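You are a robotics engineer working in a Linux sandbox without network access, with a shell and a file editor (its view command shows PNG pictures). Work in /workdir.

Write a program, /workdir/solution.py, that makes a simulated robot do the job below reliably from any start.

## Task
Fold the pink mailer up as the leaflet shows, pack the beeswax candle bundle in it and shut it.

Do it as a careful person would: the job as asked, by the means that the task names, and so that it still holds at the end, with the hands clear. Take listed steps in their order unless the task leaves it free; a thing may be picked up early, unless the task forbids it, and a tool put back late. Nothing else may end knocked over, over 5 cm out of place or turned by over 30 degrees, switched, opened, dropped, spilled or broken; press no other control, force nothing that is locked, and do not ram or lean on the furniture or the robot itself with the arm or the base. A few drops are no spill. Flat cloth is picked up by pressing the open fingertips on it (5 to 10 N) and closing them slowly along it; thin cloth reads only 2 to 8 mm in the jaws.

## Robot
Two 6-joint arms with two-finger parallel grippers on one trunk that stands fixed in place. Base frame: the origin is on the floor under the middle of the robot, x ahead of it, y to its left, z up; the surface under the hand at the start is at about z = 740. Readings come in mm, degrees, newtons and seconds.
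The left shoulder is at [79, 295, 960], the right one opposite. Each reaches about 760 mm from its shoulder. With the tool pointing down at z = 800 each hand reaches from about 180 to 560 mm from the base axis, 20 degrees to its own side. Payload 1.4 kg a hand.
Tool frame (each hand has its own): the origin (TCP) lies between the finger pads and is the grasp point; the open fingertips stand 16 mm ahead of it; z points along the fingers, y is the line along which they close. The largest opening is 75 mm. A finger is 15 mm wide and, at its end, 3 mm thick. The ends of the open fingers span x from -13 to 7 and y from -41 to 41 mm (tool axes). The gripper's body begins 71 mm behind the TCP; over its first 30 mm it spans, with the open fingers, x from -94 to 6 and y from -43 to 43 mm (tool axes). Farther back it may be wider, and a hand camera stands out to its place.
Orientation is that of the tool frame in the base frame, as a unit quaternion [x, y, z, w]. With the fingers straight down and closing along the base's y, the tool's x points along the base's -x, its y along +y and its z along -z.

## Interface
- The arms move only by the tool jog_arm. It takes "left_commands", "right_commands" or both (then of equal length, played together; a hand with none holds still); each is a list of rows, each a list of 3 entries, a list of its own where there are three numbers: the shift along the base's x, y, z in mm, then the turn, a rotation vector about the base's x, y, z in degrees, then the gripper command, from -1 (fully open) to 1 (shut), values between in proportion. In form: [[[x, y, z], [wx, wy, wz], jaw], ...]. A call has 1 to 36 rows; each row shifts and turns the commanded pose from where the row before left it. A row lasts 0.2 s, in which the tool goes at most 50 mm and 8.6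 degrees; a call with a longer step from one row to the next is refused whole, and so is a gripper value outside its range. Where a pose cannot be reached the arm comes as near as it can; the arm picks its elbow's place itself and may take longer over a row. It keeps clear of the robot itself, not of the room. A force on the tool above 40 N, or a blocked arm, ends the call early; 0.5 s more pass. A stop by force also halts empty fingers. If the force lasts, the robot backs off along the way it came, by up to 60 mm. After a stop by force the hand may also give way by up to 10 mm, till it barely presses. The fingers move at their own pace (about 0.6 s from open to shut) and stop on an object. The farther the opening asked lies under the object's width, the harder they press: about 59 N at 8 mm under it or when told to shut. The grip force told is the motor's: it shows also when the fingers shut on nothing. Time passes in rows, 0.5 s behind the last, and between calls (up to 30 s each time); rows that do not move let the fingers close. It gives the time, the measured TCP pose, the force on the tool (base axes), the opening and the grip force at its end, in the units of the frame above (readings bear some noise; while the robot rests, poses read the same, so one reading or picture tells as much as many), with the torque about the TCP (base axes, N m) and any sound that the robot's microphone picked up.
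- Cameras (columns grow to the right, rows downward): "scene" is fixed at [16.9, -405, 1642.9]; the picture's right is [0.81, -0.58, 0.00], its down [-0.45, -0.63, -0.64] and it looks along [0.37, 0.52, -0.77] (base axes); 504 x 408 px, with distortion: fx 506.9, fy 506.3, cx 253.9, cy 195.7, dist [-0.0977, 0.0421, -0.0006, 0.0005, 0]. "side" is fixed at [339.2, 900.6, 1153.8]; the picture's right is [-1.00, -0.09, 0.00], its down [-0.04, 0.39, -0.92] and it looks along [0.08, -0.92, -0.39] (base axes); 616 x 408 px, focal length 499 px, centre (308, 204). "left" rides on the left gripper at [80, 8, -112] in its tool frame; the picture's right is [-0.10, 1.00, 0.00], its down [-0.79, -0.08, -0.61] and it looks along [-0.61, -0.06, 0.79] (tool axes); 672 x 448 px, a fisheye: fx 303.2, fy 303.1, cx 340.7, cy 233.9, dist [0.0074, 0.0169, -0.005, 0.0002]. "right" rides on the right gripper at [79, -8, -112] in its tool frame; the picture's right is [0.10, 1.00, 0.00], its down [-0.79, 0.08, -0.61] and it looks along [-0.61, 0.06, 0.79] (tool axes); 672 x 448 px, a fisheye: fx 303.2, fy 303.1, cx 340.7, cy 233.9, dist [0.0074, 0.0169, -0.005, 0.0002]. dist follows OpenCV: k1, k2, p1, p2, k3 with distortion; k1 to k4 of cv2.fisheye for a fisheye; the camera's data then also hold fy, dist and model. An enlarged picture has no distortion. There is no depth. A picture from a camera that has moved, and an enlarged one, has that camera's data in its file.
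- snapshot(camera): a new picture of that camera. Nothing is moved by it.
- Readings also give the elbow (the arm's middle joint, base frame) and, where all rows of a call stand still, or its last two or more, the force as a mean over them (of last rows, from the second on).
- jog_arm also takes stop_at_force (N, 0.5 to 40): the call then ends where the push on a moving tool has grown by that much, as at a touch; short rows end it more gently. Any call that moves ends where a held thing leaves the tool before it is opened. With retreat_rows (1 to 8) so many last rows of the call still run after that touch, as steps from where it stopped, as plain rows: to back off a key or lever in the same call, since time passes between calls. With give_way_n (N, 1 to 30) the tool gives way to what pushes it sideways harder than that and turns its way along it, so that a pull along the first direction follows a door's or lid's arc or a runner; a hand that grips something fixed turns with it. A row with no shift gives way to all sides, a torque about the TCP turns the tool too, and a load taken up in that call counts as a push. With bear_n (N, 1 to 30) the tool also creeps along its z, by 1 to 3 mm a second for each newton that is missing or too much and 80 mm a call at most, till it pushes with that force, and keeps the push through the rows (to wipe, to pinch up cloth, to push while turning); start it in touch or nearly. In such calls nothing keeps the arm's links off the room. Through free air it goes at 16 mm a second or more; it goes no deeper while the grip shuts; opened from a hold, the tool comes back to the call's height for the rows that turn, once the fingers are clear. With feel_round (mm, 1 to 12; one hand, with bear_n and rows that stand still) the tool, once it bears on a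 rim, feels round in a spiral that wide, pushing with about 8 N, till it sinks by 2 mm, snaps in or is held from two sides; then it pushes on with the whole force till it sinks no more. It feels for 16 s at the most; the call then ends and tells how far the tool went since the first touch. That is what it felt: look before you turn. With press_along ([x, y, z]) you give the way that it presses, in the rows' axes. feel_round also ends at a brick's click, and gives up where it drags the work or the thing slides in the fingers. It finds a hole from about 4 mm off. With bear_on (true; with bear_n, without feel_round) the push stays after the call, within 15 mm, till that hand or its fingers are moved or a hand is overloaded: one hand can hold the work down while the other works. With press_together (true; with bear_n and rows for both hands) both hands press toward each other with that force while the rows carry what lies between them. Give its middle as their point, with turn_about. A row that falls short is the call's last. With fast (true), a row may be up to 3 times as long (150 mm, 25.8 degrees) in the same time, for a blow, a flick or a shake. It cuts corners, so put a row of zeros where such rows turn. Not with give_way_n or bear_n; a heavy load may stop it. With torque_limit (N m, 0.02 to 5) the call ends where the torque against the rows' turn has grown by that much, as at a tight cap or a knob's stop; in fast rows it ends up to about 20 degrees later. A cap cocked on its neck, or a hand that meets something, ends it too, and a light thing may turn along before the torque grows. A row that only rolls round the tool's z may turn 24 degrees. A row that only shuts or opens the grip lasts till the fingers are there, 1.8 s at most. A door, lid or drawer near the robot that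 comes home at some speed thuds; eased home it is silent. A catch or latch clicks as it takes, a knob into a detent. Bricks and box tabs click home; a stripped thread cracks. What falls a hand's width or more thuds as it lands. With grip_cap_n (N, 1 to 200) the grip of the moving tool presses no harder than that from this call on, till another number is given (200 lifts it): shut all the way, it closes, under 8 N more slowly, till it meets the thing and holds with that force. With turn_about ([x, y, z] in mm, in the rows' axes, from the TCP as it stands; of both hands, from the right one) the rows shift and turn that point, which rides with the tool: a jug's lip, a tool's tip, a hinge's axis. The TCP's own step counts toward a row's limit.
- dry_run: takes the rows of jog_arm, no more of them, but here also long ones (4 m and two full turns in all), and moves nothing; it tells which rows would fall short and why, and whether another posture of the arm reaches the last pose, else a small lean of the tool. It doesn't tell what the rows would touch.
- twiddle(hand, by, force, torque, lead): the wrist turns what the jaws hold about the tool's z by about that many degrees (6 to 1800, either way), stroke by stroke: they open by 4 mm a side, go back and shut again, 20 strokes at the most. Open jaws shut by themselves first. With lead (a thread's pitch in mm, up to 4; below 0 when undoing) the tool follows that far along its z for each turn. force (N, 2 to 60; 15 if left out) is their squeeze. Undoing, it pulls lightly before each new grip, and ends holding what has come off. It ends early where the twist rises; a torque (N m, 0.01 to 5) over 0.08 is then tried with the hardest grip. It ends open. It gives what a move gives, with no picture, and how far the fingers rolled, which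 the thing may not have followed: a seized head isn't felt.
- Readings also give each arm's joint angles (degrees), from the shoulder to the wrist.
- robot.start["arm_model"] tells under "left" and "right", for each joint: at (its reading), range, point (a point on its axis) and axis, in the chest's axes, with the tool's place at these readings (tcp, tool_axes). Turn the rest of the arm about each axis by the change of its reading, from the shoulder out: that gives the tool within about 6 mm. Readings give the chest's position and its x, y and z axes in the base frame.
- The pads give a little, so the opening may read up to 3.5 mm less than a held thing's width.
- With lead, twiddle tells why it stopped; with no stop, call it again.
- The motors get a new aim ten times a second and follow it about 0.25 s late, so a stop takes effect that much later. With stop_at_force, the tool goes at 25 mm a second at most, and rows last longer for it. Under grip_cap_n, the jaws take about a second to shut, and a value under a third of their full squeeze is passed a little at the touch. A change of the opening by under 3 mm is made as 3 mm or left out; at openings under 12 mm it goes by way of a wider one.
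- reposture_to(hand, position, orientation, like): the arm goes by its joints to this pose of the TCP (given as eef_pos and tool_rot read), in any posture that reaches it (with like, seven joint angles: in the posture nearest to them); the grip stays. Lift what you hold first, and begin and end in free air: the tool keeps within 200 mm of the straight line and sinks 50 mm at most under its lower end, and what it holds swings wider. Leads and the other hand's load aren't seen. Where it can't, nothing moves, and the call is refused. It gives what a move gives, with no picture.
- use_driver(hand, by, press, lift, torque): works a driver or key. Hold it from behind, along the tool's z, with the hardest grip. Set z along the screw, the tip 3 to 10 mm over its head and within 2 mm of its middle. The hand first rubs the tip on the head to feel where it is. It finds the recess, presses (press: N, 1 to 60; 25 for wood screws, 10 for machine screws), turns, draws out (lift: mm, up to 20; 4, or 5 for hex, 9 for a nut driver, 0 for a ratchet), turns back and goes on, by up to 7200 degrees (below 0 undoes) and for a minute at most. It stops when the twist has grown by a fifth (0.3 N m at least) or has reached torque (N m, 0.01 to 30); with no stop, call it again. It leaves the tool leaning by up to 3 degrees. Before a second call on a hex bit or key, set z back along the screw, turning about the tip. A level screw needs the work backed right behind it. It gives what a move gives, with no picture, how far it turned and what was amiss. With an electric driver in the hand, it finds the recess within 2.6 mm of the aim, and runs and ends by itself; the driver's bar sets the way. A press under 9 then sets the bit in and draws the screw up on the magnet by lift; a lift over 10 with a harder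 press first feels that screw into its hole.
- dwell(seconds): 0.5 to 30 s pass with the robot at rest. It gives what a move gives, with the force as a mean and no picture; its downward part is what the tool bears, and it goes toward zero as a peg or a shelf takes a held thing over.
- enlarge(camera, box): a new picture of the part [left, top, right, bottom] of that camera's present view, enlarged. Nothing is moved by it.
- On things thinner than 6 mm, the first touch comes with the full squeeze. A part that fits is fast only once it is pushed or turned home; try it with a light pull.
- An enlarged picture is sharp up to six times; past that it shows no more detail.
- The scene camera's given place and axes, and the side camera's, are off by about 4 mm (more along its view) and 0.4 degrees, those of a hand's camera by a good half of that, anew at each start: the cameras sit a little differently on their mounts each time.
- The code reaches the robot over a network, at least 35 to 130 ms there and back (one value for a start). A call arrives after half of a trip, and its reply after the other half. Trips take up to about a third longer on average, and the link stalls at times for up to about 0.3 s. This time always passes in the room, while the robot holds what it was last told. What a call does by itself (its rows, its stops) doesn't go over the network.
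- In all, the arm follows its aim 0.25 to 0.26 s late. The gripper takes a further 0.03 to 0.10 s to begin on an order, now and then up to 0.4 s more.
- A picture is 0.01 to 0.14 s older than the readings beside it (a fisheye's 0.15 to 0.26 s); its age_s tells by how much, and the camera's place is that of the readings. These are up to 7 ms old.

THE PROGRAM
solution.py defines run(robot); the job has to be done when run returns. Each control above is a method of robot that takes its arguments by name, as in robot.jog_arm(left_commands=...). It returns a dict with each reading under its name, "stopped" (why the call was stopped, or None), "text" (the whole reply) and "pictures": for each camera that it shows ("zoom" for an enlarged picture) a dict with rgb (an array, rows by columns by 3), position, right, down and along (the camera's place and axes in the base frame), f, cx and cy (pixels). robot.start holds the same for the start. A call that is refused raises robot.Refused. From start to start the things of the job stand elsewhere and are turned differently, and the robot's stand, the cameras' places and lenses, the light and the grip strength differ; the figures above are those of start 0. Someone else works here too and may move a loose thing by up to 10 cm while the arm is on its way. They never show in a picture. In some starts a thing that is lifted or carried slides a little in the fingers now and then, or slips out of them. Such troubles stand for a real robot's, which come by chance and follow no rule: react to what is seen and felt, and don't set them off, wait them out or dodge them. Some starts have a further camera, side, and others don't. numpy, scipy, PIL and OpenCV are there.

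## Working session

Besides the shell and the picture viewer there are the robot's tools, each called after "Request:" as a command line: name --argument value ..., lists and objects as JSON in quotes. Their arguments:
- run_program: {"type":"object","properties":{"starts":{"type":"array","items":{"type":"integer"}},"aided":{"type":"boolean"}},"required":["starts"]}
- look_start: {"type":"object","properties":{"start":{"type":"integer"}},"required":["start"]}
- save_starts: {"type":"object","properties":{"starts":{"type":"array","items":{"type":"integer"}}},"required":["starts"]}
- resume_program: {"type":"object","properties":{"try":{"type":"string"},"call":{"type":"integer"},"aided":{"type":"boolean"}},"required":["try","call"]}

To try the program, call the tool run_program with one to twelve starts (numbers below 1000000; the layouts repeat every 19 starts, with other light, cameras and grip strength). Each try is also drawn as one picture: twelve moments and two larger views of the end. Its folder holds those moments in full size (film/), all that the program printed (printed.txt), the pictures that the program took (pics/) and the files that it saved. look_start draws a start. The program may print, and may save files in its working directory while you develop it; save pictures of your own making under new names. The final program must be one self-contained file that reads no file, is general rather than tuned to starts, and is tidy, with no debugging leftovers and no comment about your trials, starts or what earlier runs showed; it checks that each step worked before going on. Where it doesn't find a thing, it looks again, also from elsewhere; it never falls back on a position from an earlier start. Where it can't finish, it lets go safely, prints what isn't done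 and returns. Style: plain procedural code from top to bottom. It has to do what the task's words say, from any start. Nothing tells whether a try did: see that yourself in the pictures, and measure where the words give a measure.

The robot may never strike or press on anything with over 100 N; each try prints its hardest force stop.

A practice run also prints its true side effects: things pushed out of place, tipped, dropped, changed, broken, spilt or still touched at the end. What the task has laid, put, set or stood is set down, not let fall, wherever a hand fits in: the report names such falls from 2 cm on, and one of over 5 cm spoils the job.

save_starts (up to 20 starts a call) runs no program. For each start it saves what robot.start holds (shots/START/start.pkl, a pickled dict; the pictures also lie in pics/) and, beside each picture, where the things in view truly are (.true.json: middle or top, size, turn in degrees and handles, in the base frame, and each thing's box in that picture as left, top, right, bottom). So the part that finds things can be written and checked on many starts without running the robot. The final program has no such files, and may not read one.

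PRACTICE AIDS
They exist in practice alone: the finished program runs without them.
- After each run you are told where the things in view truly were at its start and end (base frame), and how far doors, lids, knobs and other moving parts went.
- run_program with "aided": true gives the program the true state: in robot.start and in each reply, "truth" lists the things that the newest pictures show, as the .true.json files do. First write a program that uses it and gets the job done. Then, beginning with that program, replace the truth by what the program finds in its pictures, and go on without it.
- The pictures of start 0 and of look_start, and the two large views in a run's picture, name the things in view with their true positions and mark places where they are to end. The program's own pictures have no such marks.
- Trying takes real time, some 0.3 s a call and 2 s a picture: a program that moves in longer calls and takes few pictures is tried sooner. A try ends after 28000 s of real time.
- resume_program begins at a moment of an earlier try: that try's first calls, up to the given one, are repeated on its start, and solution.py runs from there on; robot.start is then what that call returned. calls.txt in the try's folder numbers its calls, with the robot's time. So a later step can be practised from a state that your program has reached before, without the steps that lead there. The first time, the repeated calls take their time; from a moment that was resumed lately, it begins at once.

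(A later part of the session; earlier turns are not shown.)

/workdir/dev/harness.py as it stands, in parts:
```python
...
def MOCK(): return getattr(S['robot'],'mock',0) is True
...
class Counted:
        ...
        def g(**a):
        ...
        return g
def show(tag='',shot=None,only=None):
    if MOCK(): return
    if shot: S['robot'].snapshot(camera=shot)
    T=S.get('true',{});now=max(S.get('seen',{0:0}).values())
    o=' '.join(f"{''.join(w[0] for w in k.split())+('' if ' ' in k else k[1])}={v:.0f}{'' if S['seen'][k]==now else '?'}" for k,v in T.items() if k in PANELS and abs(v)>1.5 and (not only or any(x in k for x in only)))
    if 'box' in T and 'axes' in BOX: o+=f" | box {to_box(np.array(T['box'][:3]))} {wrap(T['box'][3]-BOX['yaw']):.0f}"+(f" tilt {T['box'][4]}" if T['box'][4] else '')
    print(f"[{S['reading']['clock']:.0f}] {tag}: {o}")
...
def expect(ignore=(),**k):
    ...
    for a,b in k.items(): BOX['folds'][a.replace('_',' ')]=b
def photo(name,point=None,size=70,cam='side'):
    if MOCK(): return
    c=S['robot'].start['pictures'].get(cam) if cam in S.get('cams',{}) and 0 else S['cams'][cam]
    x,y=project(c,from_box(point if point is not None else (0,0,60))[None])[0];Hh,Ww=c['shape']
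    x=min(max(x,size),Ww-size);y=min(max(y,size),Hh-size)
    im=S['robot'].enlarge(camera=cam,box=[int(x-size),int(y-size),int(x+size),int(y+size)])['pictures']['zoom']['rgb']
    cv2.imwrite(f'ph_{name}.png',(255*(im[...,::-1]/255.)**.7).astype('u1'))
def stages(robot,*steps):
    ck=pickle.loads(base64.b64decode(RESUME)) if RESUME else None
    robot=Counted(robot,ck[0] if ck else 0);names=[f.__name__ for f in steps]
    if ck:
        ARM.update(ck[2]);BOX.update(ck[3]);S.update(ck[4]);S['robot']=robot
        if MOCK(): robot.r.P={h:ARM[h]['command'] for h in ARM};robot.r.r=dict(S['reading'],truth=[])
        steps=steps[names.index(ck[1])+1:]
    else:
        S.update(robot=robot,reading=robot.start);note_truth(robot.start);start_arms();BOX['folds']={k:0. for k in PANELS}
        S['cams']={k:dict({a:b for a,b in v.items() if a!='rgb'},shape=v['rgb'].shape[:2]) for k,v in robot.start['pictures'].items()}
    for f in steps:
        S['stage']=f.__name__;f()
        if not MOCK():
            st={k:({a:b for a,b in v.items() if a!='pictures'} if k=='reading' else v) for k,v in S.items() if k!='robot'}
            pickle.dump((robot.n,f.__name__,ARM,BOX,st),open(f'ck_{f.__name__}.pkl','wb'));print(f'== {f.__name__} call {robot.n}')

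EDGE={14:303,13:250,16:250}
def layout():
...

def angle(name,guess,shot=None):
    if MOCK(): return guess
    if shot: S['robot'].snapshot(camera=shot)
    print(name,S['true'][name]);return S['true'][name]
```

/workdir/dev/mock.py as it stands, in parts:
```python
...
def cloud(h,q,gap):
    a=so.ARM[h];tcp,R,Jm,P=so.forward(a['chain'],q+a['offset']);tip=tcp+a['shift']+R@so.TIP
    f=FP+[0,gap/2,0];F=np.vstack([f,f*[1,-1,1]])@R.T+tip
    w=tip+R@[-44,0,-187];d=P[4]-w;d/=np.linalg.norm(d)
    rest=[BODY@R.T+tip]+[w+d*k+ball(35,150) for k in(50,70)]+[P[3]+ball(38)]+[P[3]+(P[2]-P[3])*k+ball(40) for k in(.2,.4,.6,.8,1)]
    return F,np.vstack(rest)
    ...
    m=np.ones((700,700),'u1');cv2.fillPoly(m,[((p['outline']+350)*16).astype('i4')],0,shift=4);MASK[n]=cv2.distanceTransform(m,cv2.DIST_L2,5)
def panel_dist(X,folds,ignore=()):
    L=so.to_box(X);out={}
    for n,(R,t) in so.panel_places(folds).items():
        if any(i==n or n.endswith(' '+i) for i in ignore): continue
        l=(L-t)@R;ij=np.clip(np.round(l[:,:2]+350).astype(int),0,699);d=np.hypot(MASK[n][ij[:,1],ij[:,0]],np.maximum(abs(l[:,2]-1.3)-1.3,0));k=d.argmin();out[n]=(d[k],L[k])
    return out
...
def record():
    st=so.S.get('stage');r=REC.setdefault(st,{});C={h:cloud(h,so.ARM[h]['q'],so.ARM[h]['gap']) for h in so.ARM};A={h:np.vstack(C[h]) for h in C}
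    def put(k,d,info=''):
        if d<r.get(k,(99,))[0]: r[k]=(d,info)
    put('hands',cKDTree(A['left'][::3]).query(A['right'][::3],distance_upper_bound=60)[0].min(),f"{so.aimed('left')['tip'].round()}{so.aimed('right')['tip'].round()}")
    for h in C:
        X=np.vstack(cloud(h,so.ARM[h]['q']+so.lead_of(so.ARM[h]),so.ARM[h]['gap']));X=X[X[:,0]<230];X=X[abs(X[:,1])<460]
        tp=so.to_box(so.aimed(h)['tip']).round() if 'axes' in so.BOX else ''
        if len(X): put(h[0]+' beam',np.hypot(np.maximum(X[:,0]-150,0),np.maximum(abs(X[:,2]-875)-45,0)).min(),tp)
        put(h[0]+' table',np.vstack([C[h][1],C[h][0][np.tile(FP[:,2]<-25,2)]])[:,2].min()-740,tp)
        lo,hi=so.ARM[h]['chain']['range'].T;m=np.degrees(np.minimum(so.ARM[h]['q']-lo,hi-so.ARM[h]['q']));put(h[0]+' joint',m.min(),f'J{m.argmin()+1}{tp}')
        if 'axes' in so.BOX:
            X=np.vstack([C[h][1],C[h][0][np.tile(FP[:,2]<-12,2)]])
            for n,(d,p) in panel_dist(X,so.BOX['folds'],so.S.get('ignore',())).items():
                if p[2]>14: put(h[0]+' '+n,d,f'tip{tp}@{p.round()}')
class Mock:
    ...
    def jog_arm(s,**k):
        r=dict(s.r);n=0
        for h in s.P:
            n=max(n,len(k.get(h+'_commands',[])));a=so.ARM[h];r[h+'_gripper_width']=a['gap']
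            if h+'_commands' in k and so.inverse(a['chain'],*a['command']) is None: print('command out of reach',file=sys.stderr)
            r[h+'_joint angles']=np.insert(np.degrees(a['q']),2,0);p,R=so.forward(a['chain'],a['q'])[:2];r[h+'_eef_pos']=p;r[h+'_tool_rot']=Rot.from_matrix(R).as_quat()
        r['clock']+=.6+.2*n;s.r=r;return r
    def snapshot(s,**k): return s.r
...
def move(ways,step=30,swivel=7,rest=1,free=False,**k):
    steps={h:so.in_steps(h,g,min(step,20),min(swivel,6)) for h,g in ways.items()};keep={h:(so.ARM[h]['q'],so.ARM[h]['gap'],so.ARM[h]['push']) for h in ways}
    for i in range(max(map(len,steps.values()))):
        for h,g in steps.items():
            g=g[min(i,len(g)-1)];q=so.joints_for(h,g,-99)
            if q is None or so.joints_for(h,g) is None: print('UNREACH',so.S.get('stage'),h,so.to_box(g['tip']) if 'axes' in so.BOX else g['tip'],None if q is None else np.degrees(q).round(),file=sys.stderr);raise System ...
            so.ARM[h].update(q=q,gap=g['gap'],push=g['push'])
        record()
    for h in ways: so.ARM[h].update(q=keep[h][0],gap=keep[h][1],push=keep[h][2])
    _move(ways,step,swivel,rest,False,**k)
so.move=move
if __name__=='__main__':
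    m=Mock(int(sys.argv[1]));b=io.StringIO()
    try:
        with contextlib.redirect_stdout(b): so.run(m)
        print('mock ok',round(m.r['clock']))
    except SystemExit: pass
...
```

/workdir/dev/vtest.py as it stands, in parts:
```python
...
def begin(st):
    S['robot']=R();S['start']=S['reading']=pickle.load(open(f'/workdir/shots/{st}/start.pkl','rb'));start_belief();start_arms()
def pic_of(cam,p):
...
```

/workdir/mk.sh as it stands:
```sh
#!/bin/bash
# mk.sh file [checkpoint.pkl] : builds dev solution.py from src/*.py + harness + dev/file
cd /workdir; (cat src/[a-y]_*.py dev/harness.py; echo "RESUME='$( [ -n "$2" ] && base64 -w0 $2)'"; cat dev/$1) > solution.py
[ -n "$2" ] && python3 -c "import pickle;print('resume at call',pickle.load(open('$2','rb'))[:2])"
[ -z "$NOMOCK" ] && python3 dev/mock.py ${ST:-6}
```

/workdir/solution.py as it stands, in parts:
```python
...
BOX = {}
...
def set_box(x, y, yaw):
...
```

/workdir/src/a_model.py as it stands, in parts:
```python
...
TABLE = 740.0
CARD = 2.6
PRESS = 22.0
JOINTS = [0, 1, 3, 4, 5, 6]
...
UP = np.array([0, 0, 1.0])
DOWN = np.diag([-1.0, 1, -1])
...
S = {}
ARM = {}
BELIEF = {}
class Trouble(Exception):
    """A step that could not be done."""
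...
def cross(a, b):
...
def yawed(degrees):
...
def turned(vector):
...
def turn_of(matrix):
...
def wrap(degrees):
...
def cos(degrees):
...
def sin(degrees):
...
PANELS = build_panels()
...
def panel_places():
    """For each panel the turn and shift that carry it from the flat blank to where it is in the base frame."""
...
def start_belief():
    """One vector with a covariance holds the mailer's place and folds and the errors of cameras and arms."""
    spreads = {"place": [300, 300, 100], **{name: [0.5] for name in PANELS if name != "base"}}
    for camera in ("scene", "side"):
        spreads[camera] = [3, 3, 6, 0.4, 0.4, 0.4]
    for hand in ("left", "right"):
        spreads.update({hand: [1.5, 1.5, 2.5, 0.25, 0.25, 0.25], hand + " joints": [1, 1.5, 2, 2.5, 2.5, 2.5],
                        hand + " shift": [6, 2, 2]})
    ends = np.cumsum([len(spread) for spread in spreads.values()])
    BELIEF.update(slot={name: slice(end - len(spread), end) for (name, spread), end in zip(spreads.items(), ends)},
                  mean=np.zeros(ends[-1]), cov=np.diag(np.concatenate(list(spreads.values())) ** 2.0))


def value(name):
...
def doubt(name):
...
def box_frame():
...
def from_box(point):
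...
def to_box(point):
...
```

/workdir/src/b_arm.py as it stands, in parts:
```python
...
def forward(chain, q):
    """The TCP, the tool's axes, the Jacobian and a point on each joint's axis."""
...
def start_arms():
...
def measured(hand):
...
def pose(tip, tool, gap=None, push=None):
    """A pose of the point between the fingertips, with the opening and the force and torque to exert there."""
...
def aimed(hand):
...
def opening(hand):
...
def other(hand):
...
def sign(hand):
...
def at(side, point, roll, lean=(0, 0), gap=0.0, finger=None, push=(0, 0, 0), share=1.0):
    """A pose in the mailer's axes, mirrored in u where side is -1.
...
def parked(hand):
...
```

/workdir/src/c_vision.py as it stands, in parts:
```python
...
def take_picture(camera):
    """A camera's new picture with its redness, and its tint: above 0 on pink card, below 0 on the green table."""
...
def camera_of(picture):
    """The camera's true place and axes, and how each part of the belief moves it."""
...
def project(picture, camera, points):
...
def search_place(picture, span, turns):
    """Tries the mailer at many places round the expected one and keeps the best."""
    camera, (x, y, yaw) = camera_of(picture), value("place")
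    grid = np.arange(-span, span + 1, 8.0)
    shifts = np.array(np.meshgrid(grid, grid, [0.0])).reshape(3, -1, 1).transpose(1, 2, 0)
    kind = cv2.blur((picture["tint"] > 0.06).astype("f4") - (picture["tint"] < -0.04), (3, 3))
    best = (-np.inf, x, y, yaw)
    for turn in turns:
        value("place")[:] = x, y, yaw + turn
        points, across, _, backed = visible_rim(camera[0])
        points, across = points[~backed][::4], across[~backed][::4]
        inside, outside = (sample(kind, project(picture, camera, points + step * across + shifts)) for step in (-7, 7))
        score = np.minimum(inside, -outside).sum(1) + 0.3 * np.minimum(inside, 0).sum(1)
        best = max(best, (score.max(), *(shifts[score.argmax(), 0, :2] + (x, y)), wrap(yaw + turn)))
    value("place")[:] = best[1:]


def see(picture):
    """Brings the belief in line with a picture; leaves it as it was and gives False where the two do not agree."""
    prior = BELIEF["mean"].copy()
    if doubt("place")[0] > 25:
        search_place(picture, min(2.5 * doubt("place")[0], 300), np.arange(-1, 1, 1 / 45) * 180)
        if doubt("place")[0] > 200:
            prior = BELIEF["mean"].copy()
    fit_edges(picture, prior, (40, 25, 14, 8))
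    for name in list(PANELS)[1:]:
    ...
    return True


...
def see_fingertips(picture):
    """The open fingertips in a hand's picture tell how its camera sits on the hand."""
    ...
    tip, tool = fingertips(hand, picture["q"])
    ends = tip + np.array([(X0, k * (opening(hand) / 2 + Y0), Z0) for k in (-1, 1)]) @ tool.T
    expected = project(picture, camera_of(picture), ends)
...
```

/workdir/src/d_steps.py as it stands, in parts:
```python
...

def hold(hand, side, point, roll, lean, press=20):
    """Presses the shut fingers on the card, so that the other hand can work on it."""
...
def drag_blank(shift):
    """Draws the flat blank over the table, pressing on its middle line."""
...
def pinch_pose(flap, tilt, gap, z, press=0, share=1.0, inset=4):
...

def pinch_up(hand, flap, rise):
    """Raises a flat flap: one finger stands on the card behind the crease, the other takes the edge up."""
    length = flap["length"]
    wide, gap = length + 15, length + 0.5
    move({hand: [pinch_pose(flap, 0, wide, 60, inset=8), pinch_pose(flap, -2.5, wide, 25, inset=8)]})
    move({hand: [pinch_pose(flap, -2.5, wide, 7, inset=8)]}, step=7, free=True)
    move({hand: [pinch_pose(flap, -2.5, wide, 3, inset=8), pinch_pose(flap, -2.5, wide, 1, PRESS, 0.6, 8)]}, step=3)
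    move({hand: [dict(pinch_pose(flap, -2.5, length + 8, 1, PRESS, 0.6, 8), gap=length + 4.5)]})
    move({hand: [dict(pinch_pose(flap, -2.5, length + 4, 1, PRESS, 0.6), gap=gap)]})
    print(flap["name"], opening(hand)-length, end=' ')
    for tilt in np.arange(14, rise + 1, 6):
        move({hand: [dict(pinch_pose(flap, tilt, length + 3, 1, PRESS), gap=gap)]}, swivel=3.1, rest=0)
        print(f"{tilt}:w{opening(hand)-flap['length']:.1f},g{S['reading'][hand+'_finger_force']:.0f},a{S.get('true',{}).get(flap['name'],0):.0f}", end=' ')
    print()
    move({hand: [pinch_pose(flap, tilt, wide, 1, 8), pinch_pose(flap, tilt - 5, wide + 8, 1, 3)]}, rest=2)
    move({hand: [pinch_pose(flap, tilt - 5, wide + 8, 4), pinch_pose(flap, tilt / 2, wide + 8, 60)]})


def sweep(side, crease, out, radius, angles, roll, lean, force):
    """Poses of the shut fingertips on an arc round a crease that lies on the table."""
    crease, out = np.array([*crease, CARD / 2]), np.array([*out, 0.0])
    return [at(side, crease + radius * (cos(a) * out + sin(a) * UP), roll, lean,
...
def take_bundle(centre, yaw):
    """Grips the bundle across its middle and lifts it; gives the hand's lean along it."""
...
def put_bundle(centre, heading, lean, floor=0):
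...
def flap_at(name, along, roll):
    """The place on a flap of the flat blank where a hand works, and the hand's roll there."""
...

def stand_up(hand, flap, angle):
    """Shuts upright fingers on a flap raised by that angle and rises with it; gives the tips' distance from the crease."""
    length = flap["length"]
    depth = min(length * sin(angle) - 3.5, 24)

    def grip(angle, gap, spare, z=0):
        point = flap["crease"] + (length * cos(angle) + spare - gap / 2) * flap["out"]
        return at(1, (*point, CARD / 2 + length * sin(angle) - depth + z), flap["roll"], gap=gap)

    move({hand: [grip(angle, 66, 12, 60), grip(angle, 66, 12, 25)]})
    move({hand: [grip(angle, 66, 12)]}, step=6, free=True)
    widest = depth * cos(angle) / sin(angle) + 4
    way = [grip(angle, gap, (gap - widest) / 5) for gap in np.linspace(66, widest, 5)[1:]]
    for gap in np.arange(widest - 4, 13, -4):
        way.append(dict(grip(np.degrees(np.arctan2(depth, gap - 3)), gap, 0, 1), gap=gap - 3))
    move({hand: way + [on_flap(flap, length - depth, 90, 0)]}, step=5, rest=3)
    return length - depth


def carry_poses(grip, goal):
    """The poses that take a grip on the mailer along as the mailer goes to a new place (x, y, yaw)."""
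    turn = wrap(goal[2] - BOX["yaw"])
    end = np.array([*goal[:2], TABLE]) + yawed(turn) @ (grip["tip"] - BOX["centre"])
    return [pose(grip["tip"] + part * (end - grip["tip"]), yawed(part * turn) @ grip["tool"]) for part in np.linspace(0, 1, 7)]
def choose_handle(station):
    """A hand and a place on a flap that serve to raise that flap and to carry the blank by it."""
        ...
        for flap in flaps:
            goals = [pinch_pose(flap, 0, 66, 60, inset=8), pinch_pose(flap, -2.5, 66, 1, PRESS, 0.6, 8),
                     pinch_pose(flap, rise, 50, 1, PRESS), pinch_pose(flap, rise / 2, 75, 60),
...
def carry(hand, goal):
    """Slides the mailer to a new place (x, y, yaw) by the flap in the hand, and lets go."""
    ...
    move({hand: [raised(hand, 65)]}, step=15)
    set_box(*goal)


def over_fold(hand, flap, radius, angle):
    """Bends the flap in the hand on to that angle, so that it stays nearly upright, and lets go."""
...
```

```bash
cd /workdir; sed -i 's/(X0, k \* (opening(hand) \/ 2 + Y0), Z0)/(4.3, k * (opening(hand) \/ 2 + 2.5), -1)/; s/np.arange(-1, 1, 1 \/ 45) \* 180/np.arange(-180, 180, 5)/; s/np.arange(-span, span + 1, 8.0)/np.arange(-span, span + 1, 9.0)/' src/c_vision.py
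cat >> src/c_vision.py <<'E'
def look(hand):
    """Looks at the mailer from where the hand is; gives by how many mm it lies off the expected place."""
    before = value("place").copy()
    for name in ARM:
        expect(name + " joints", value(name + " joints"), 0.1)
    picture = take_picture(hand)
    if not see(picture):
        expect("place", before, [45, 45, 20])
        if not (see(take_picture("scene")) | see(picture)):
            raise Trouble("the mailer is not seen where it should be")
    return np.linalg.norm((value("place") - before) * [1, 1, 2])


E
python3 - <<'E'
import re
s=open('src/d_steps.py').read()
s=s.replace('BOX["yaw"]','value("place")[2]').replace('BOX["centre"]','box_frame()[1]').replace('    set_box(*goal)\n','    expect("place", goal, [10, 10, 3])\n')
open('src/d_steps.py','w').write(s)
s=open('dev/mock.py').read()
s=s.replace("tcp,R,Jm,P=so.forward(a['chain'],q+a['offset']);tip=tcp+a['shift']+R@so.TIP","tcp,R,Jm,P=so.forward(a['chain'],q+np.radians(so.value(h+' joints')));tip=tcp+so.value(h+' shift')+R@so.TIP")
s=s.replace("def panel_dist(X,folds,ignore=()):","def panel_dist(X,ignore=()):").replace("so.panel_places(folds)","so.panel_places()").replace("l=(L-t)@R","l=(X-t)@R").replace("so.BOX['folds'],","")
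s=s.replace(" if 'axes' in so.BOX else ''","").replace("if 'axes' in so.BOX:","if 1:").replace(" if 'axes' in so.BOX else g['tip']","")
s=s.replace("so.move=move\n","""so.move=move
def see(p):
    if so.doubt('place')[0]>200: b=so.S['true']['box'];so.value('place')[:]=b[0],b[1],b[3]
    so.BELIEF['cov']=np.eye(len(so.BELIEF['cov']))*.3;so.S['votes']=(99,0);return True
so.see=see;so.take_picture=lambda c:dict(name=c);so.see_fingertips=lambda p:None
""")
open('dev/mock.py','w').write(s)
s=open('dev/harness.py').read()
a=s.index('def show');b=s.index('def photo')
s=s[:a]+'''def short(k): return ''.join(w[0] for w in k.split())+('' if ' ' in k else k[1])
def show(tag='',shot=None,only=None):
    if MOCK(): return
    if shot: S['robot'].snapshot(camera=shot)
    T=S.get('true',{});now=max(S.get('seen',{0:0}).values())
    o=' '.join(f"{short(k)}={v:.0f}{'' if S['seen'][k]==now else '?'}"+(f'/{angle(k):.0f}' if abs(v-angle(k))>3 else '') for k,v in T.items() if k in PANELS and max(abs(v),abs(angle(k)))>2.5 and (not only or any(x in k for x in only)))
    if 'box' in T: o+=f" | box {to_box(np.array(T['box'][:3])).round()} {wrap(T['box'][3]-value('place')[2]):.0f}"+(f" tilt {T['box'][4]}" if T['box'][4] else '')
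    print(f"[{S['reading']['clock']:.0f}] {tag}: {o}".replace('. ',' ').replace('.]',']'))
def err(h):
    if MOCK(): return ''
    m=measured(h);a=aimed(h);A=box_frame()[0]
    return f"e{(m[0]-a['tip'])@A} r{turn_of(m[1]@a['tool'].T)@A} F{np.round(np.array(S['reading'][h+'_ft_force'])@A)} w{opening(h):.1f} g{S['reading'][h+'_finger_force']:.0f}".replace('. ',' ').replace('.]',']').replace('  ',' ')
def ignore(*k): S['ignore']=k
def tru(k): return S.get('true',{}).get(k,0)
_see=see
def see(pic):
    ok=_see(pic);S['nsee']=S.get('nsee',0)+1
    pickle.dump((ARM,BELIEF,{k:v for k,v in pic.items() if k not in('red','tint')},S.get('true')),open(f"see_{S['nsee']:03d}.pkl",'wb'))
    if not ok: print('SEE FAILED',S['nsee'],pic['name'],S['votes'])
    return ok
'''+s[b:]
s=s.replace("c=S['robot'].start['pictures'].get(cam) if cam in S.get('cams',{}) and 0 else S['cams'][cam]","c=S['cams'][cam]")
s=s.replace("project(c,from_box(point if point is not None else (0,0,60))[None])[0]","project(c,camera_of(dict(c,name=cam)),from_box(point if point is not None else (0,0,60)))")
s=s.replace('BOX.update','BELIEF.update').replace("start_arms();BOX['folds']={k:0. for k in PANELS}","start_belief();start_arms()").replace('ARM,BOX,st','ARM,BELIEF,st')
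s=s[:s.index('def angle(')]
s=s.replace("        S['stage']=f.__name__;f()\n","        S['stage']=f.__name__;S['ignore']=();f();show('end')\n")
open('dev/harness.py','w').write(s)
E
python3 - <<'E'
s=open('/workdir/src/d_steps.py').read()
a=s.index('def pinch_up');b=s.index('def sweep')
s=s[:a]+'''def pinch_up(hand, flap, rise):
    """Raises a flat flap: one finger stands on the card behind the crease, the other takes the edge up."""
    length = flap["length"]
    wide, gap = length + 15, length + 0.5
    hover(hand, lambda: pinch_pose(flap, 0, wide, 60, inset=8))
    move({hand: [pinch_pose(flap, -2.5, wide, 25, inset=8)]})
    move({hand: [pinch_pose(flap, -2.5, wide, 7, inset=8)]}, step=7, free=True);print(err(hand))
    move({hand: [pinch_pose(flap, -2.5, wide, 3, inset=8), pinch_pose(flap, -2.5, wide, 1, PRESS, 0.6, 8)]}, step=3);print(err(hand))
    move({hand: [dict(pinch_pose(flap, -2.5, length + 8, 1, PRESS, 0.6, 8), gap=length + 4.5)]});print(err(hand))
    move({hand: [dict(pinch_pose(flap, -2.5, length + 4, 1, PRESS, 0.6), gap=gap)]});print(err(hand))
    for tilt in np.arange(14, rise + 1, 6):
        move({hand: [dict(pinch_pose(flap, tilt, length + 3, 1, PRESS), gap=gap)]}, swivel=3.1, rest=0)
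        print(f"{tilt}:w{opening(hand)-flap['length']:.1f},g{S['reading'][hand+'_finger_force']:.0f},a{tru(flap['name']):.0f}", end=' ')
    print()
    move({hand: [pinch_pose(flap, tilt, wide, 1, 8), pinch_pose(flap, tilt - 5, wide + 8, 1, 3)]}, rest=2)
    move({hand: [pinch_pose(flap, tilt - 5, wide + 8, 4), pinch_pose(flap, tilt / 2, wide + 8, 60)]}, rest=2)
    bent(flap["name"], 20, 8)
    look(hand)


'''+s[b:]
s=s.replace('def hold(','''def bent(name, degrees, spread, shaken=3):
    """A flap has been worked on, which may also have shifted the mailer."""
    expect(name, degrees, spread)
    expect("place", value("place"), np.array([1, 1, 0.4]) * shaken)


def hover(hand, aim):
    """Takes the hand to a pose over the mailer and looks, till the mailer is found to lie still."""
    for _ in range(3):
        move({hand: [aim()]}, rest=2, free=True)
        if look(hand) < 12:
            return
    raise Trouble("the mailer does not stay in place")


def hold(''')
open('/workdir/src/d_steps.py','w').write(s)
E
cat > dev/s1.py <<'E'
def first():
    S['layout']=layout();move({h:[parked(h)] for h in ARM},rest=2)
    expect('place',(350,120,0),0);assert see(take_picture('scene'))
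    S['A']=(max(300,EDGE.get(S['layout'],0)+80),60,0)
def bundle():
    b=S['true']['bundle'];lean=take_bundle(np.array(b[:2]),b[3]);put_bundle((S['A'][0]+100,-470),65,lean);move({'right':[parked('right')]})
def cal(h,L):
    for d,roll,lean in L:
        m=np.array([1,sign(h),1]);p=box_frame()[1]+np.array(d)*m;p[0]=np.clip(p[0],330,390)
        move({h:[pose(p,turned(cross(UP,np.array([*lean,0])*m))@yawed(sign(h)*roll)@DOWN,75)]},rest=2,free=True)
        pic=take_picture(h);see_fingertips(pic);see(pic)
    print(h,value(h),doubt(h),value(h+' joints'),doubt(h+' joints'));move({h:[parked(h)]});S['cal']=h
def cal_left(): cal('left' if value('place')[1]>-20 else 'right',[((-10,30,130),-25,(-10,0)),((0,60,100),-95,(0,25)),((-20,0,110),-55,(-15,-10)),((0,80,140),5,(-10,20))])
def cal_other(): cal(other(S['cal']),[((20,80,130),-35,(-10,0)),((20,110,100),-95,(0,25)),((30,60,110),-65,(-15,-10)),((30,130,140),-5,(-10,20))])
def handle():
    for k in range(4):
        c=choose_handle(S['A'])
        if c: break
        d=np.array([300,80,TABLE])-from_box((0,-54,0)) if value('place')[2]>-72 else np.array([375,60,TABLE])-from_box((85,167,0))
        d*=min(1,75/np.linalg.norm(d));h=drag_blank(d);expect('place',value('place')+[*d[:2]*.9,0],[10,10,4]);look(h);move({h:[parked(h)]})
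    h,flap,rise=c;ignore(flap['name']);S['c']=c
    pinch_up(h,flap,rise)
def carrying():
    h,flap,rise=S['c'];ignore(flap['name'])
    stand_up(h,flap,angle(flap['name']));show('stood')
    carry(h,S['A']);bent(flap['name'],48,6);look(h);move({h:[parked(h)]})
def tuck():
    ignore('tuck');pinch_up('left',flap_at('tuck',0,0),44)
def front():
    ignore('front');h='left';flap=flap_at('front',25,0)
    if S['c'][1]['name']!='front': pinch_up(h,flap,50)
def front2():
    ignore('front');h='left';flap=flap_at('front',25,0)
    if angle('front')<15: raise Trouble('low')
    r=stand_up(h,flap,angle('front'));show('stood');print(err(h))
    over_fold(h,flap,r,155);bent('front',88,8,6);look(h)
def run(robot): stages(robot,first,cal_left,bundle,handle,carrying,cal_other,tuck,front,front2)
E
./mk.sh s1.py
```

```text
mock ok 155
```

Request:
run_program --starts '[6]' --aided true

```text
start 6: the program crashed; ended at 86 s after 45 calls; force stops 0; side effects: none; picture: runs/050_start6/film.png
truly, at the start (base frame, mm): pink mailer middle [323.0, 268.0, 741.0], turned -90.0 degrees; beeswax candle bundle middle [485.0, -208.0, 757.0], turned -54.0 degrees; pink mailer inside top [327.0, 268.0, 743.0], turned -90.0 degrees; pink mailer front wall middle [244.0, 267.0, 741.0], turned to 0.0 degrees (shut 90.0, open 0.0); pink mailer left front ear middle [244.0, 383.0, 741.0], turned to -0.0 degrees (shut 90.0, open 0.0); pink mailer left outer wall middle [322.0, 389.0, 741.0], turned to -0.0 degrees (shut 90.0, open 0.0); pink mailer back wall middle [403.0, 268.0, 741.0], turned to -0.0 degrees (shut 90.0, open 0.0); pink mailer right front ear middle [246.0, 151.0, 741.0], turned to -0.0 degrees (shut 90.0, open 0.0); pink mailer left wall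 top middle [322.0, 418.0, 741.0], turned to 0.0 degrees (shut 90.0, open 0.0); pink mailer right outer wall middle [324.0, 146.0, 741.0], turned to -0.0 degrees (shut 90.0, open 0.0); pink mailer left back ear middle [400.0, 384.0, 741.0], turned to 0.0 degrees (shut 90.0, open 0.0); pink mailer left inner wall middle [322.0, 446.0, 741.0], turned to 0.0 degrees (shut 90.0, open 0.0); pink mailer right wall top middle [324.0, 117.0, 741.0], turned to 0.0 degrees (shut 90.0, open 0.0); pink mailer right back ear middle [402.0, 152.0, 741.0], turned to 0.0 degrees (shut 90.0, open 0.0); pink mailer right inner wall middle [324.0, 89.0, 741.0], turned to 0.0 degrees (shut 90.0, open 0.0); pink mailer lid middle [481.0, 269.0, 741.0], turned to -0.0 degrees (shut 90.0, open 0.0)
truly, at the end (base frame, mm): pink mailer middle [320.0, 268.0, 742.0], turned -88.0 degrees; beeswax candle bundle middle [398.0, -467.0, 757.0], turned 63.0 degrees; pink mailer inside top [324.0, 268.0, 743.0], turned -88.0 degrees; pink mailer back wall middle [400.0, 271.0, 742.0], turned to -0.0 degrees (shut 90.0, open 0.0); pink mailer right back ear middle [402.0, 155.0, 742.0], turned to 0.3 degrees (shut 90.0, open 0.0); pink mailer right lid wing middle [482.0, 172.0, 748.0], turned to 22.2 degrees (shut 90.0, open 0.0); pink mailer lid middle [477.0, 274.0, 741.0], turned to 0.0 degrees (shut 90.0, open 0.0); pink mailer right outer wall middle [324.0, 147.0, 742.0], turned to 0.1 degrees (shut 90.0, open 0.0); pink mailer right wall top middle [325.0, 118.0, 742.0], turned to -0.0 degrees (shut 90.0, open 0.0); pink mailer right inner wall middle [326.0, 89.0, 742.0], turned to -0.0 degrees (shut 90.0, open 0.0); pink mailer front wall middle [241.0, 265.0, 742.0], turned to 0.0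 degrees (shut 90.0, open 0.0); pink mailer left back ear middle [394.0, 387.0, 742.0], turned to 0.0 degrees (shut 90.0, open 0.0); pink mailer right front ear middle [246.0, 149.0, 742.0], turned to 0.1 degrees (shut 90.0, open 0.0); pink mailer tuck flap middle [552.0, 276.0, 742.0], turned to 0.4 degrees (shut 90.0, open 0.0); pink mailer left lid wing middle [475.0, 377.0, 742.0], turned to 0.3 degrees (shut 90.0, open 0.0); pink mailer left outer wall middle [316.0, 389.0, 742.0], turned to 0.0 degrees (shut 90.0, open 0.0)
truly, parts that move: pink mailer front wall turns from 90 (shut) to 0 (open) degrees: 0 at the start, 0 to 0 on the way, 0 at the end; pink mailer left front ear turns from 90 (shut) to 0 (open) degrees: -0 at the start, -0 to -0 on the way, -0 at the end; pink mailer left outer wall turns from 90 (shut) to 0 (open) degrees: -0 at the start, -0 to -0 on the way, 0 at the end; pink mailer back wall turns from 90 (shut) to 0 (open) degrees: -0 at the start, -0.1 to -0 on the way, -0 at the end; pink mailer right front ear turns from 90 (shut) to 0 (open) degrees: -0 at the start, -0 to 0.1 on the way, 0.1 at the end; pink mailer left wall top turns from 90 (shut) to 0 (open) degrees: 0 at the start, 0 to 0 on the way, 0 at the end; pink mailer right outer wall turns from 90 (shut) to 0 (open) degrees: -0 at the start, -0 to 0.1 on the way, 0.1 at the end; pink mailer left back ear turns from 90 (shut) to 0 (open) degrees: 0 at the start, 0 to 0 on the way, 0 at the end
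[2] end:  | box [-3  8  1] -0
== first call 2
left [ 0.1 -0.6  4.3  0.2  0.2  0.1] [0.4 0.3 0.5 0.1 0.1 0.2] [-0.2 -0.1 -0.   0.4  1.  -2.6] [0.4 0.3 0.3 0.4 0.1 0.3]
[23] end:  | box [3 3 1] 0
== cal_left call 11
bundle grip 51.6
[47] end:  | box [3 3 1] 0
== bundle call 20
e[-1.9 0.1 0.8] r[-0.3 0.1 0.2] F[0 0 3] w58.1 g0
e[-0.7 -2.2 -3 ] r[-0.6 -0.1 0.2] F[-2 1 26] w57.6 g0
e[ 0 -0.7 -1.9] r[-0.2 -0.1 0.4] F[ 3 5 21] w48.5 g12
e[ 0.6 -1.2 -2.5] r[-0  0.1 0.1] F[-1 -5 21] w45.6 g11
14:w2.3,g8,a18 20:w1.8,g5,a25 26:w1.6,g4,a31 32:w1.1,g1,a39 38:w0.6,g0,a46 44:w0.1,g0,a51 50:w-0.4,g0,a21 
[69] end: rw=21 | box [4 2 2] 1
== handle call 37
[78] stood: rw=22 | box [-0 -0  2] 2
[82] carried: rw=22 | box [-0 -0  2] 2
e[-2.2 -0.7 -1.1] r[-0.1 0.3 -0.3] F[ 0 3 -1] w0.0 g41
SEE FAILED 8 left (np.float64(5.292674270272255), np.float64(80.0))
SEE FAILED 9 scene (np.float64(23.60336971615216), np.float64(87.0))
SEE FAILED 10 left (np.float64(4.577682141773403), np.float64(79.0))
Traceback (most recent call last):
  File "solution.py", line 980, in run
    def run(robot): stages(robot,first,cal_left,bundle,handle,carrying,cal_other,tuck,front,front2)
                    ~~~~~~^^^^^^^^^^^^^^^^^^^^^^^^^^^^^^^^^^^^^^^^^^^^^^^^^^^^^^^^^^^^^^^^^^^^^^^^^
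  File "solution.py", line 933, in stages
    S['stage']=f.__name__;S['ignore']=();f();show('end')
                                         ~^^
  File "solution.py", line 969, in carrying
    carry(h,S['A']);bent(flap['name'],48,6);look(h);move({h:[parked(h)]})
                                            ~~~~^^^
  File "solution.py", line 658, in look
    raise Trouble("the mailer is not seen where it should be")
<run_path>.Trouble: the mailer is not seen where it should be
```

```bash
cd /workdir; python3 - <<'E'
s=open('/workdir/src/d_steps.py').read()
a=s.index('def pinch_up');b=s.index('def sweep')
s=s[:a]+'''def pinch_up(hand, flap, rise):
    """Raises a flap some way: one finger stands on the card behind the crease, the other takes the edge up."""
    wide = flap["length"] + 15
    hover(hand, lambda: pinch_pose(flap, 0, wide, 70, inset=8))
    start = max(angle(flap["name"]), 0)
    span = flap["length"] * cos(start) - start / 15
    move({hand: [pinch_pose(flap, -2.5, wide, 25, inset=8)]})
    move({hand: [pinch_pose(flap, -2.5, wide, 7, inset=8)]}, step=7, free=True)
    move({hand: [pinch_pose(flap, -2.5, wide, 3, inset=8), pinch_pose(flap, -2.5, wide, 1, PRESS, 0.6, 8)]}, step=3);print(err(hand))
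    move({hand: [dict(pinch_pose(flap, -2.5, span + 8, 1, PRESS, 0.6, 8), gap=span + 4.5)]})
    move({hand: [dict(pinch_pose(flap, -2.5, span + 4, 1, PRESS, 0.6), gap=span + 0.5)]});print(err(hand),span)
    for tilt in np.arange(14, rise + 1, 12):
        move({hand: [dict(pinch_pose(flap, tilt, span + 3, 1, PRESS), gap=span + 0.5)]}, swivel=3.1, rest=0)
        print(f"{tilt}:w{opening(hand)-span:.1f},g{S['reading'][hand+'_finger_force']:.0f},a{tru(flap['name']):.0f}", end=' ')
    print()
    move({hand: [pinch_pose(flap, tilt, wide, 1, 8), pinch_pose(flap, tilt - 5, wide + 8, 1, 3)]}, rest=2)
    move({hand: [pinch_pose(flap, tilt - 5, wide + 8, 4), pinch_pose(flap, tilt / 2, wide + 8, 70)]}, rest=2)
    bent(flap["name"], start + 18, 8)
    look(hand);show('pinched')


def raise_flap(hand, flap, rise, least):
    for _ in range(6):
        if angle(flap["name"]) < least:
            pinch_up(hand, flap, rise)
    if angle(flap["name"]) < least:
        raise Trouble(f"the {flap['name']} does not come up")


'''+s[b:]
s=s.replace('''def stand_up(hand, flap, angle):
    """Shuts upright fingers on a flap raised by that angle and rises with it; gives the tips' distance from the crease."""
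    length = flap["length"]
    depth = min(length * sin(angle) - 3.5, 24)
''','''def stand_up(hand, flap):
    """Shuts upright fingers on a raised flap and rises with it; gives the tips' distance from the crease."""
    length, start = flap["length"], angle(flap["name"])
    depth = min(length * sin(start) - 3.5, 24)
''').replace('''    move({hand: [grip(angle, 66, 12, 60), grip(angle, 66, 12, 25)]})
    move({hand: [grip(angle, 66, 12)]}, step=6, free=True)
    widest = depth * cos(angle) / sin(angle) + 4
    way = [grip(angle, gap''','''    hover(hand, lambda: grip(start, 66, 12, 65))
    move({hand: [grip(start, 66, 12, 25)]})
    move({hand: [grip(start, 66, 12)]}, step=6, free=True)
    widest = depth * cos(start) / sin(start) + 4
    way = [grip(start, gap''').replace('''step=5, rest=3)
    return length - depth''','''step=5, rest=3)
    print(err(hand))
    if opening(hand) < 0.8:
        raise Trouble(f"the fingers missed the {flap['name']}")
    return length - depth''').replace('''    def grip(angle, gap, spare, z=0):
        point = flap["crease"] + (length * cos(angle) + spare - gap / 2) * flap["out"]
        return at(1, (*point, CARD / 2 + length * sin(angle) - depth + z)''','''    def grip(degrees, gap, spare, z=0):
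        point = flap["crease"] + (length * cos(degrees) + spare - gap / 2) * flap["out"]
        return at(1, (*point, CARD / 2 + length * sin(degrees) - depth + z)''')
open('/workdir/src/d_steps.py','w').write(s)
s=open('/workdir/dev/s1.py').read()
a=s.index('def carrying')
s=s[:a]+'''def carrying():
    h,flap,rise=S['c'];ignore(flap['name']);raise_flap(h,flap,rise,30)
    stand_up(h,flap);show('stood')
    carry(h,S['A']);bent(flap['name'],48,6);look(h);move({h:[parked(h)]})
def tuck():
    ignore('tuck');raise_flap('left',flap_at('tuck',0,0),38,12)
def front():
    ignore('front');h='left';flap=flap_at('front',25,0);raise_flap(h,flap,50,30)
def front2():
    ignore('front');h='left';flap=flap_at('front',25,0)
    r=stand_up(h,flap);show('stood')
    over_fold(h,flap,r,155);bent('front',88,8,6);look(h)
def run(robot): stages(robot,first,cal_left,bundle,handle,carrying,cal_other,tuck,front,front2)
'''
open('/workdir/dev/s1.py','w').write(s)
s=open('/workdir/dev/harness.py').read()
s=s.replace("f();show('end')","\n        try: f()\n        except Trouble as e:\n            if MOCK(): raise\n            print('TROUBLE',e);show('end');return\n        show('end')").replace("S['ignore']=();\n","S['ignore']=()\n")
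open('/workdir/dev/harness.py','w').write(s)
E
./mk.sh s1.py runs/050_start6/ck_handle.pkl
```

```text
resume at call (37, 'handle')

 38.688388484636185
14:w0.5,g0,a21 26:w0.5,g0,a21 38:w0.5,g0,a21 50:w0.5,g0,a21 


  File "/workdir/solution.py", line 947, in stages
    try: f()
         ~^^
  File "/workdir/solution.py", line 986, in carrying
    stand_up(h,flap);show('stood')
    ~~~~~~~~^^^^^^^^
  File "/workdir/solution.py", line 838, in stand_up
    raise Trouble(f"the fingers missed the {flap['name']}")
 Trouble('the fingers missed the right wing')
```

```bash
cd /workdir; sed -i "s/r\[h+'_gripper_width'\]=a\['gap'\]/r[h+'_gripper_width']=max(a['gap'],2)/" dev/mock.py; ./mk.sh s1.py runs/050_start6/ck_handle.pkl
```

```text
resume at call (37, 'handle')
mock ok 198
```

Request:
resume_program --try "050_start6" --call 37 --aided true

```text
start 6: the program ran to its end; ended at 250 s after 122 calls; force stops 1, the hardest at 40 N; side effects: none; picture: runs/051_start6/film.png
truly, at the start (base frame, mm): pink mailer middle [323.0, 268.0, 741.0], turned -90.0 degrees; beeswax candle bundle middle [485.0, -208.0, 757.0], turned -54.0 degrees; pink mailer inside top [327.0, 268.0, 743.0], turned -90.0 degrees; pink mailer front wall middle [244.0, 267.0, 741.0], turned to 0.0 degrees (shut 90.0, open 0.0); pink mailer left front ear middle [244.0, 383.0, 741.0], turned to -0.0 degrees (shut 90.0, open 0.0); pink mailer left outer wall middle [322.0, 389.0, 741.0], turned to -0.0 degrees (shut 90.0, open 0.0); pink mailer back wall middle [403.0, 268.0, 741.0], turned to -0.0 degrees (shut 90.0, open 0.0); pink mailer right front ear middle [246.0, 151.0, 741.0], turned to -0.0 degrees (shut 90.0, open 0.0); pink mailer left wall top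 middle [322.0, 418.0, 741.0], turned to 0.0 degrees (shut 90.0, open 0.0); pink mailer right outer wall middle [324.0, 146.0, 741.0], turned to -0.0 degrees (shut 90.0, open 0.0); pink mailer left back ear middle [400.0, 384.0, 741.0], turned to 0.0 degrees (shut 90.0, open 0.0); pink mailer left inner wall middle [322.0, 446.0, 741.0], turned to 0.0 degrees (shut 90.0, open 0.0); pink mailer right wall top middle [324.0, 117.0, 741.0], turned to 0.0 degrees (shut 90.0, open 0.0); pink mailer right back ear middle [402.0, 152.0, 741.0], turned to 0.0 degrees (shut 90.0, open 0.0); pink mailer right inner wall middle [324.0, 89.0, 741.0], turned to 0.0 degrees (shut 90.0, open 0.0); pink mailer lid middle [481.0, 269.0, 741.0], turned to -0.0 degrees (shut 90.0, open 0.0)
truly, at the end (base frame, mm): pink mailer middle [296.0, 47.0, 742.0], turned 2.0 degrees; beeswax candle bundle middle [398.0, -467.0, 757.0], turned 63.0 degrees; pink mailer inside top [296.0, 51.0, 743.0], turned 2.0 degrees; pink mailer front wall middle [298.0, -32.0, 742.0], turned to 0.5 degrees (shut 90.0, open 0.0); pink mailer right front ear middle [414.0, -28.0, 742.0], turned to 0.7 degrees (shut 90.0, open 0.0); pink mailer right outer wall middle [418.0, 50.0, 742.0], turned to 0.2 degrees (shut 90.0, open 0.0); pink mailer left front ear middle [183.0, -35.0, 742.0], turned to 1.3 degrees (shut 90.0, open 0.0); pink mailer right wall top middle [447.0, 51.0, 742.0], turned to -0.0 degrees (shut 90.0, open 0.0); pink mailer back wall middle [294.0, 126.0, 742.0], turned to 0.0 degrees (shut 90.0, open 0.0); pink mailer left outer wall middle [175.0, 43.0, 742.0], turned to 0.2 degrees (shut 90.0, open 0.0); pink mailer right inner wall middle [475.0, 52.0, 742.0], turned to -0.0 degrees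 (shut 90.0, open 0.0); pink mailer right back ear middle [410.0, 128.0, 742.0], turned to 0.4 degrees (shut 90.0, open 0.0); pink mailer left wall top middle [146.0, 43.0, 742.0], turned to -0.0 degrees (shut 90.0, open 0.0); pink mailer left back ear middle [178.0, 122.0, 742.0], turned to 0.7 degrees (shut 90.0, open 0.0); pink mailer left inner wall middle [118.0, 42.0, 742.0], turned to -0.0 degrees (shut 90.0, open 0.0); pink mailer lid middle [292.0, 204.0, 742.0], turned to -0.1 degrees (shut 90.0, open 0.0)
truly, parts that move: pink mailer front wall turns from 90 (shut) to 0 (open) degrees: 0 at the start, 0 to 1 on the way, 0.5 at the end; pink mailer left front ear turns from 90 (shut) to 0 (open) degrees: -0 at the start, -0 to 1.4 on the way, 1.3 at the end; pink mailer left outer wall turns from 90 (shut) to 0 (open) degrees: -0 at the start, -0.8 to 0.2 on the way, 0.2 at the end; pink mailer back wall turns from 90 (shut) to 0 (open) degrees: -0 at the start, -0.1 to 0.1 on the way, 0 at the end; pink mailer right front ear turns from 90 (shut) to 0 (open) degrees: -0 at the start, -0 to 0.7 on the way, 0.7 at the end; pink mailer left wall top turns from 90 (shut) to 0 (open) degrees: 0 at the start, 0 to 0 on the way, -0 at the end; pink mailer right outer wall turns from 90 (shut) to 0 (open) degrees: -0 at the start, -0 to 0.5 on the way, 0.2 at the end; pink mailer left back ear turns from 90 (shut) to 0 (open) degrees: 0 at the start, 0 to 0.9 on the way, 0.7 at the end
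9 38.63786280547504
14:w1.5,g4,a39 26:w0.5,g0,a52 38:w-0.2,g0,a65 50:w-0.2,g0,a74 
[88] pinched: rw=36 | box [3 1 2] 1
e[-5.9 -3.3 0.4] r[-0.6 1.6 -0.2] F[ 3 9 -2] w2.4 g19
[98] stood: rw=88/36 | box [-1 -5  5] 1
[102] carried: rw=88/36 | box [203 -24   1] 88
e[-4 -3.6 -1.6] r[-0.7 1.2 -0.7] F[ 1 4 -1] w2.4 g20
[109] end: rw=50 | box [ 4 -1  2] 1
== carrying call 61
right [-1.4 -1.4  1.4  0.2 -0.2  0.1] [0.4 0.3 0.5 0.1 0.1 0.2] [ 0.3 -0.4  1.4 -3.4  2.3  2.5] [0.4 0.2 0.3 0.4 0.1 0.3]
[125] end: rw=50 | box [-2  1  2] 0
== cal_other call 70
e[-0.6 1.3 -1.4] r[ 0.3 0.1 -0.3] F[ 1 -2 23] w61.0 g0
e[-0.6 3.6 -1.5] r[ 0.4 -0.1 -0.4] F[ 1 1 23] w49.2 g16 46.294505584238124
14:w1.9,g10,a20 26:w1.2,g5,a34 38:w0.0,g0,a47 
[143] pinched: rw=50 tu=19 | box [ 1 -1  2] -0
[143] end: rw=50 tu=19 | box [ 1 -1  2] -0
== tuck call 83
e[-0.1 -0 -0.4] r[-0.2 -0 -0 ] F[-1 4 25] w66.5 g0
e[ 1.3 -1.7 0.2] r[-0.2 -0.4 0.1] F[-3 2 20] w52.8 g6 51.400000000000006
14:w-0.0,g0,a0 26:w-0.3,g0,a0 38:w-0.5,g0,a0 50:w-1.0,g0,a0 
[164] pinched: fr=0/4 rw=50? tu=19? | box [ 1 -2  2] -0
e[-0.8 0.6 -1.4] r[0.1 0.1 0 ] F[ 1 4 25] w66.0 g0
e[ 1.2 -2.1 -0.9] r[-0 -0.7 0.1] F[-2 2 18] w52.6 g5 51.06768172064464
14:w0.0,g0,a0 26:w-0.2,g0,a0 38:w-0.5,g0,a0 50:w-0.9,g0,a0 
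[183] pinched: fr=0/5 rw=50? tu=19? | box [ 2 -1  2] -0
e[-0.3 -0.6 -1.4] r[-0.2 0.2 0.4] F[ 0 2 24] w66.0 g0
e[ 0.8 -1.2 -1.1] r[ 0.1 -0.2 0.3] F[-3 2 19] w52.8 g6 50.96684597129147
14:w0.4,g0,a0 26:w0.1,g0,a0 38:w-0.1,g0,a0 50:w-0.6,g0,a0 
[202] pinched: fr=0/3 rw=50? tu=19? | box [ 2 -2  2] -1
e[ 0.5 0.8 -2 ] r[-0.3 0.3 0.3] F[ 1 3 26] w66.2 g0
e[ 2.1 -1.1 -1.2] r[ 0.1 -0.5 0.3] F[-4 5 19] w52.8 g6 51.087942737065354
14:w0.5,g0,a0 26:w0.3,g0,a0 38:w0.0,g0,a0 50:w-0.5,g0,a0 
[222] pinched: fr=0/4 rw=50? tu=19? | box [ 2 -1  2] -1
e[ 0.6 0.4 -1.3] r[-0.1 0  0.2] F[ 1 3 24] w66.5 g0
e[ 1.7 -2.4 -0.5] r[-0.1 -0.6 0.1] F[-2 2 19] w52.8 g6 51.02586176124209
14:w0.4,g0,a0 26:w-0.1,g0,a0 38:w-0.1,g0,a0 50:w-0.6,g0,a0 
[242] pinched: fr=0/5 rw=50? tu=19? | box [ 1 -2  2] -1
e[ 0.8 -0.1 -1.3] r[-0.1 0  0.3] F[ 2 2 25] w66.2 g0
  !! 249.9 ['stopped in row 2 (left hand): the force on the tool passed its limit at 40 N (the readings are from after the stop); the commanded pose is now the measured one']
TROUBLE a move was stopped: stopped in row 2 (left hand): the force on the tool passed its limit at 40 N (the readings are from after the stop); the commanded pose is now the measured one
[250] end: fr=0/4 rw=50? tu=19? | box [ 2 -3  2] 0
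```

```bash
cd /workdir; python3 - <<'E'
s=open('/workdir/src/d_steps.py').read()
a=s.index('    wide = flap["length"] + 15');b=s.index('    for tilt in np.arange(14')
s=s[:a]+'''    wide, tilt = flap["length"] + 20, -2.0
    hover(hand, lambda: pinch_pose(flap, 0, wide, 70, inset=13))
    start = max(angle(flap["name"]), 0)
    span = flap["length"] * cos(start) - start / 15
    move({hand: [pinch_pose(flap, tilt, wide, 25, inset=13)]})
    move({hand: [pinch_pose(flap, tilt, wide, 7, inset=13)]}, step=7, free=True)
    move({hand: [pinch_pose(flap, tilt, wide, 3, inset=13), pinch_pose(flap, tilt, wide, 1, 10, 0.5, 13)]}, step=3)
    move({hand: [pinch_pose(flap, tilt, span + 13, 1, 10, 0.5, 13), pinch_pose(flap, tilt, span + 13, 1, PRESS, 0.7, 13)]})
    for inset in (10.5, 7.3, 4.1):
        move({hand: [dict(pinch_pose(flap, tilt, span + inset, 1, PRESS, 0.7, inset), gap=span + inset - 3.5)]})
        print(f"{tilt}:w{opening(hand)-span:.1f},g{S['reading'][hand+'_finger_force']:.0f}", end=' ')
        if S["reading"][hand + "_finger_force"] < 10:
            tilt += 1.5
'''+s[b:]
s=s.replace('''pinch_pose(flap, tilt, wide, 1, 8), pinch_pose(flap, tilt - 5, wide + 8, 1, 3)''','''pinch_pose(flap, tilt, wide - 5, 1, 8), pinch_pose(flap, tilt - 5, wide, 1, 3)''').replace('wide + 8','wide')
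s=s.replace('''pinch_pose(flap, 0, 66, 60, inset=8), pinch_pose(flap, -2.5, 66, 1, PRESS, 0.6, 8)''','''pinch_pose(flap, 0, 70, 70, inset=13), pinch_pose(flap, -2, 66, 1, PRESS, 0.7, 13)''')
open('/workdir/src/d_steps.py','w').write(s)
E
sed -i 's/^PRESS = 22.0/PRESS = 21.0/' src/a_model.py; sed -i 's/for _ in range(6):\n        if angle/XX/' src/d_steps.py; sed -i "s/^def front():/def front():\n    move({'left':[parked('left')]})/" dev/s1.py; ./mk.sh s1.py runs/051_start6/ck_tuck.pkl
```

```text
resume at call (83, 'tuck')
mock ok 209
```

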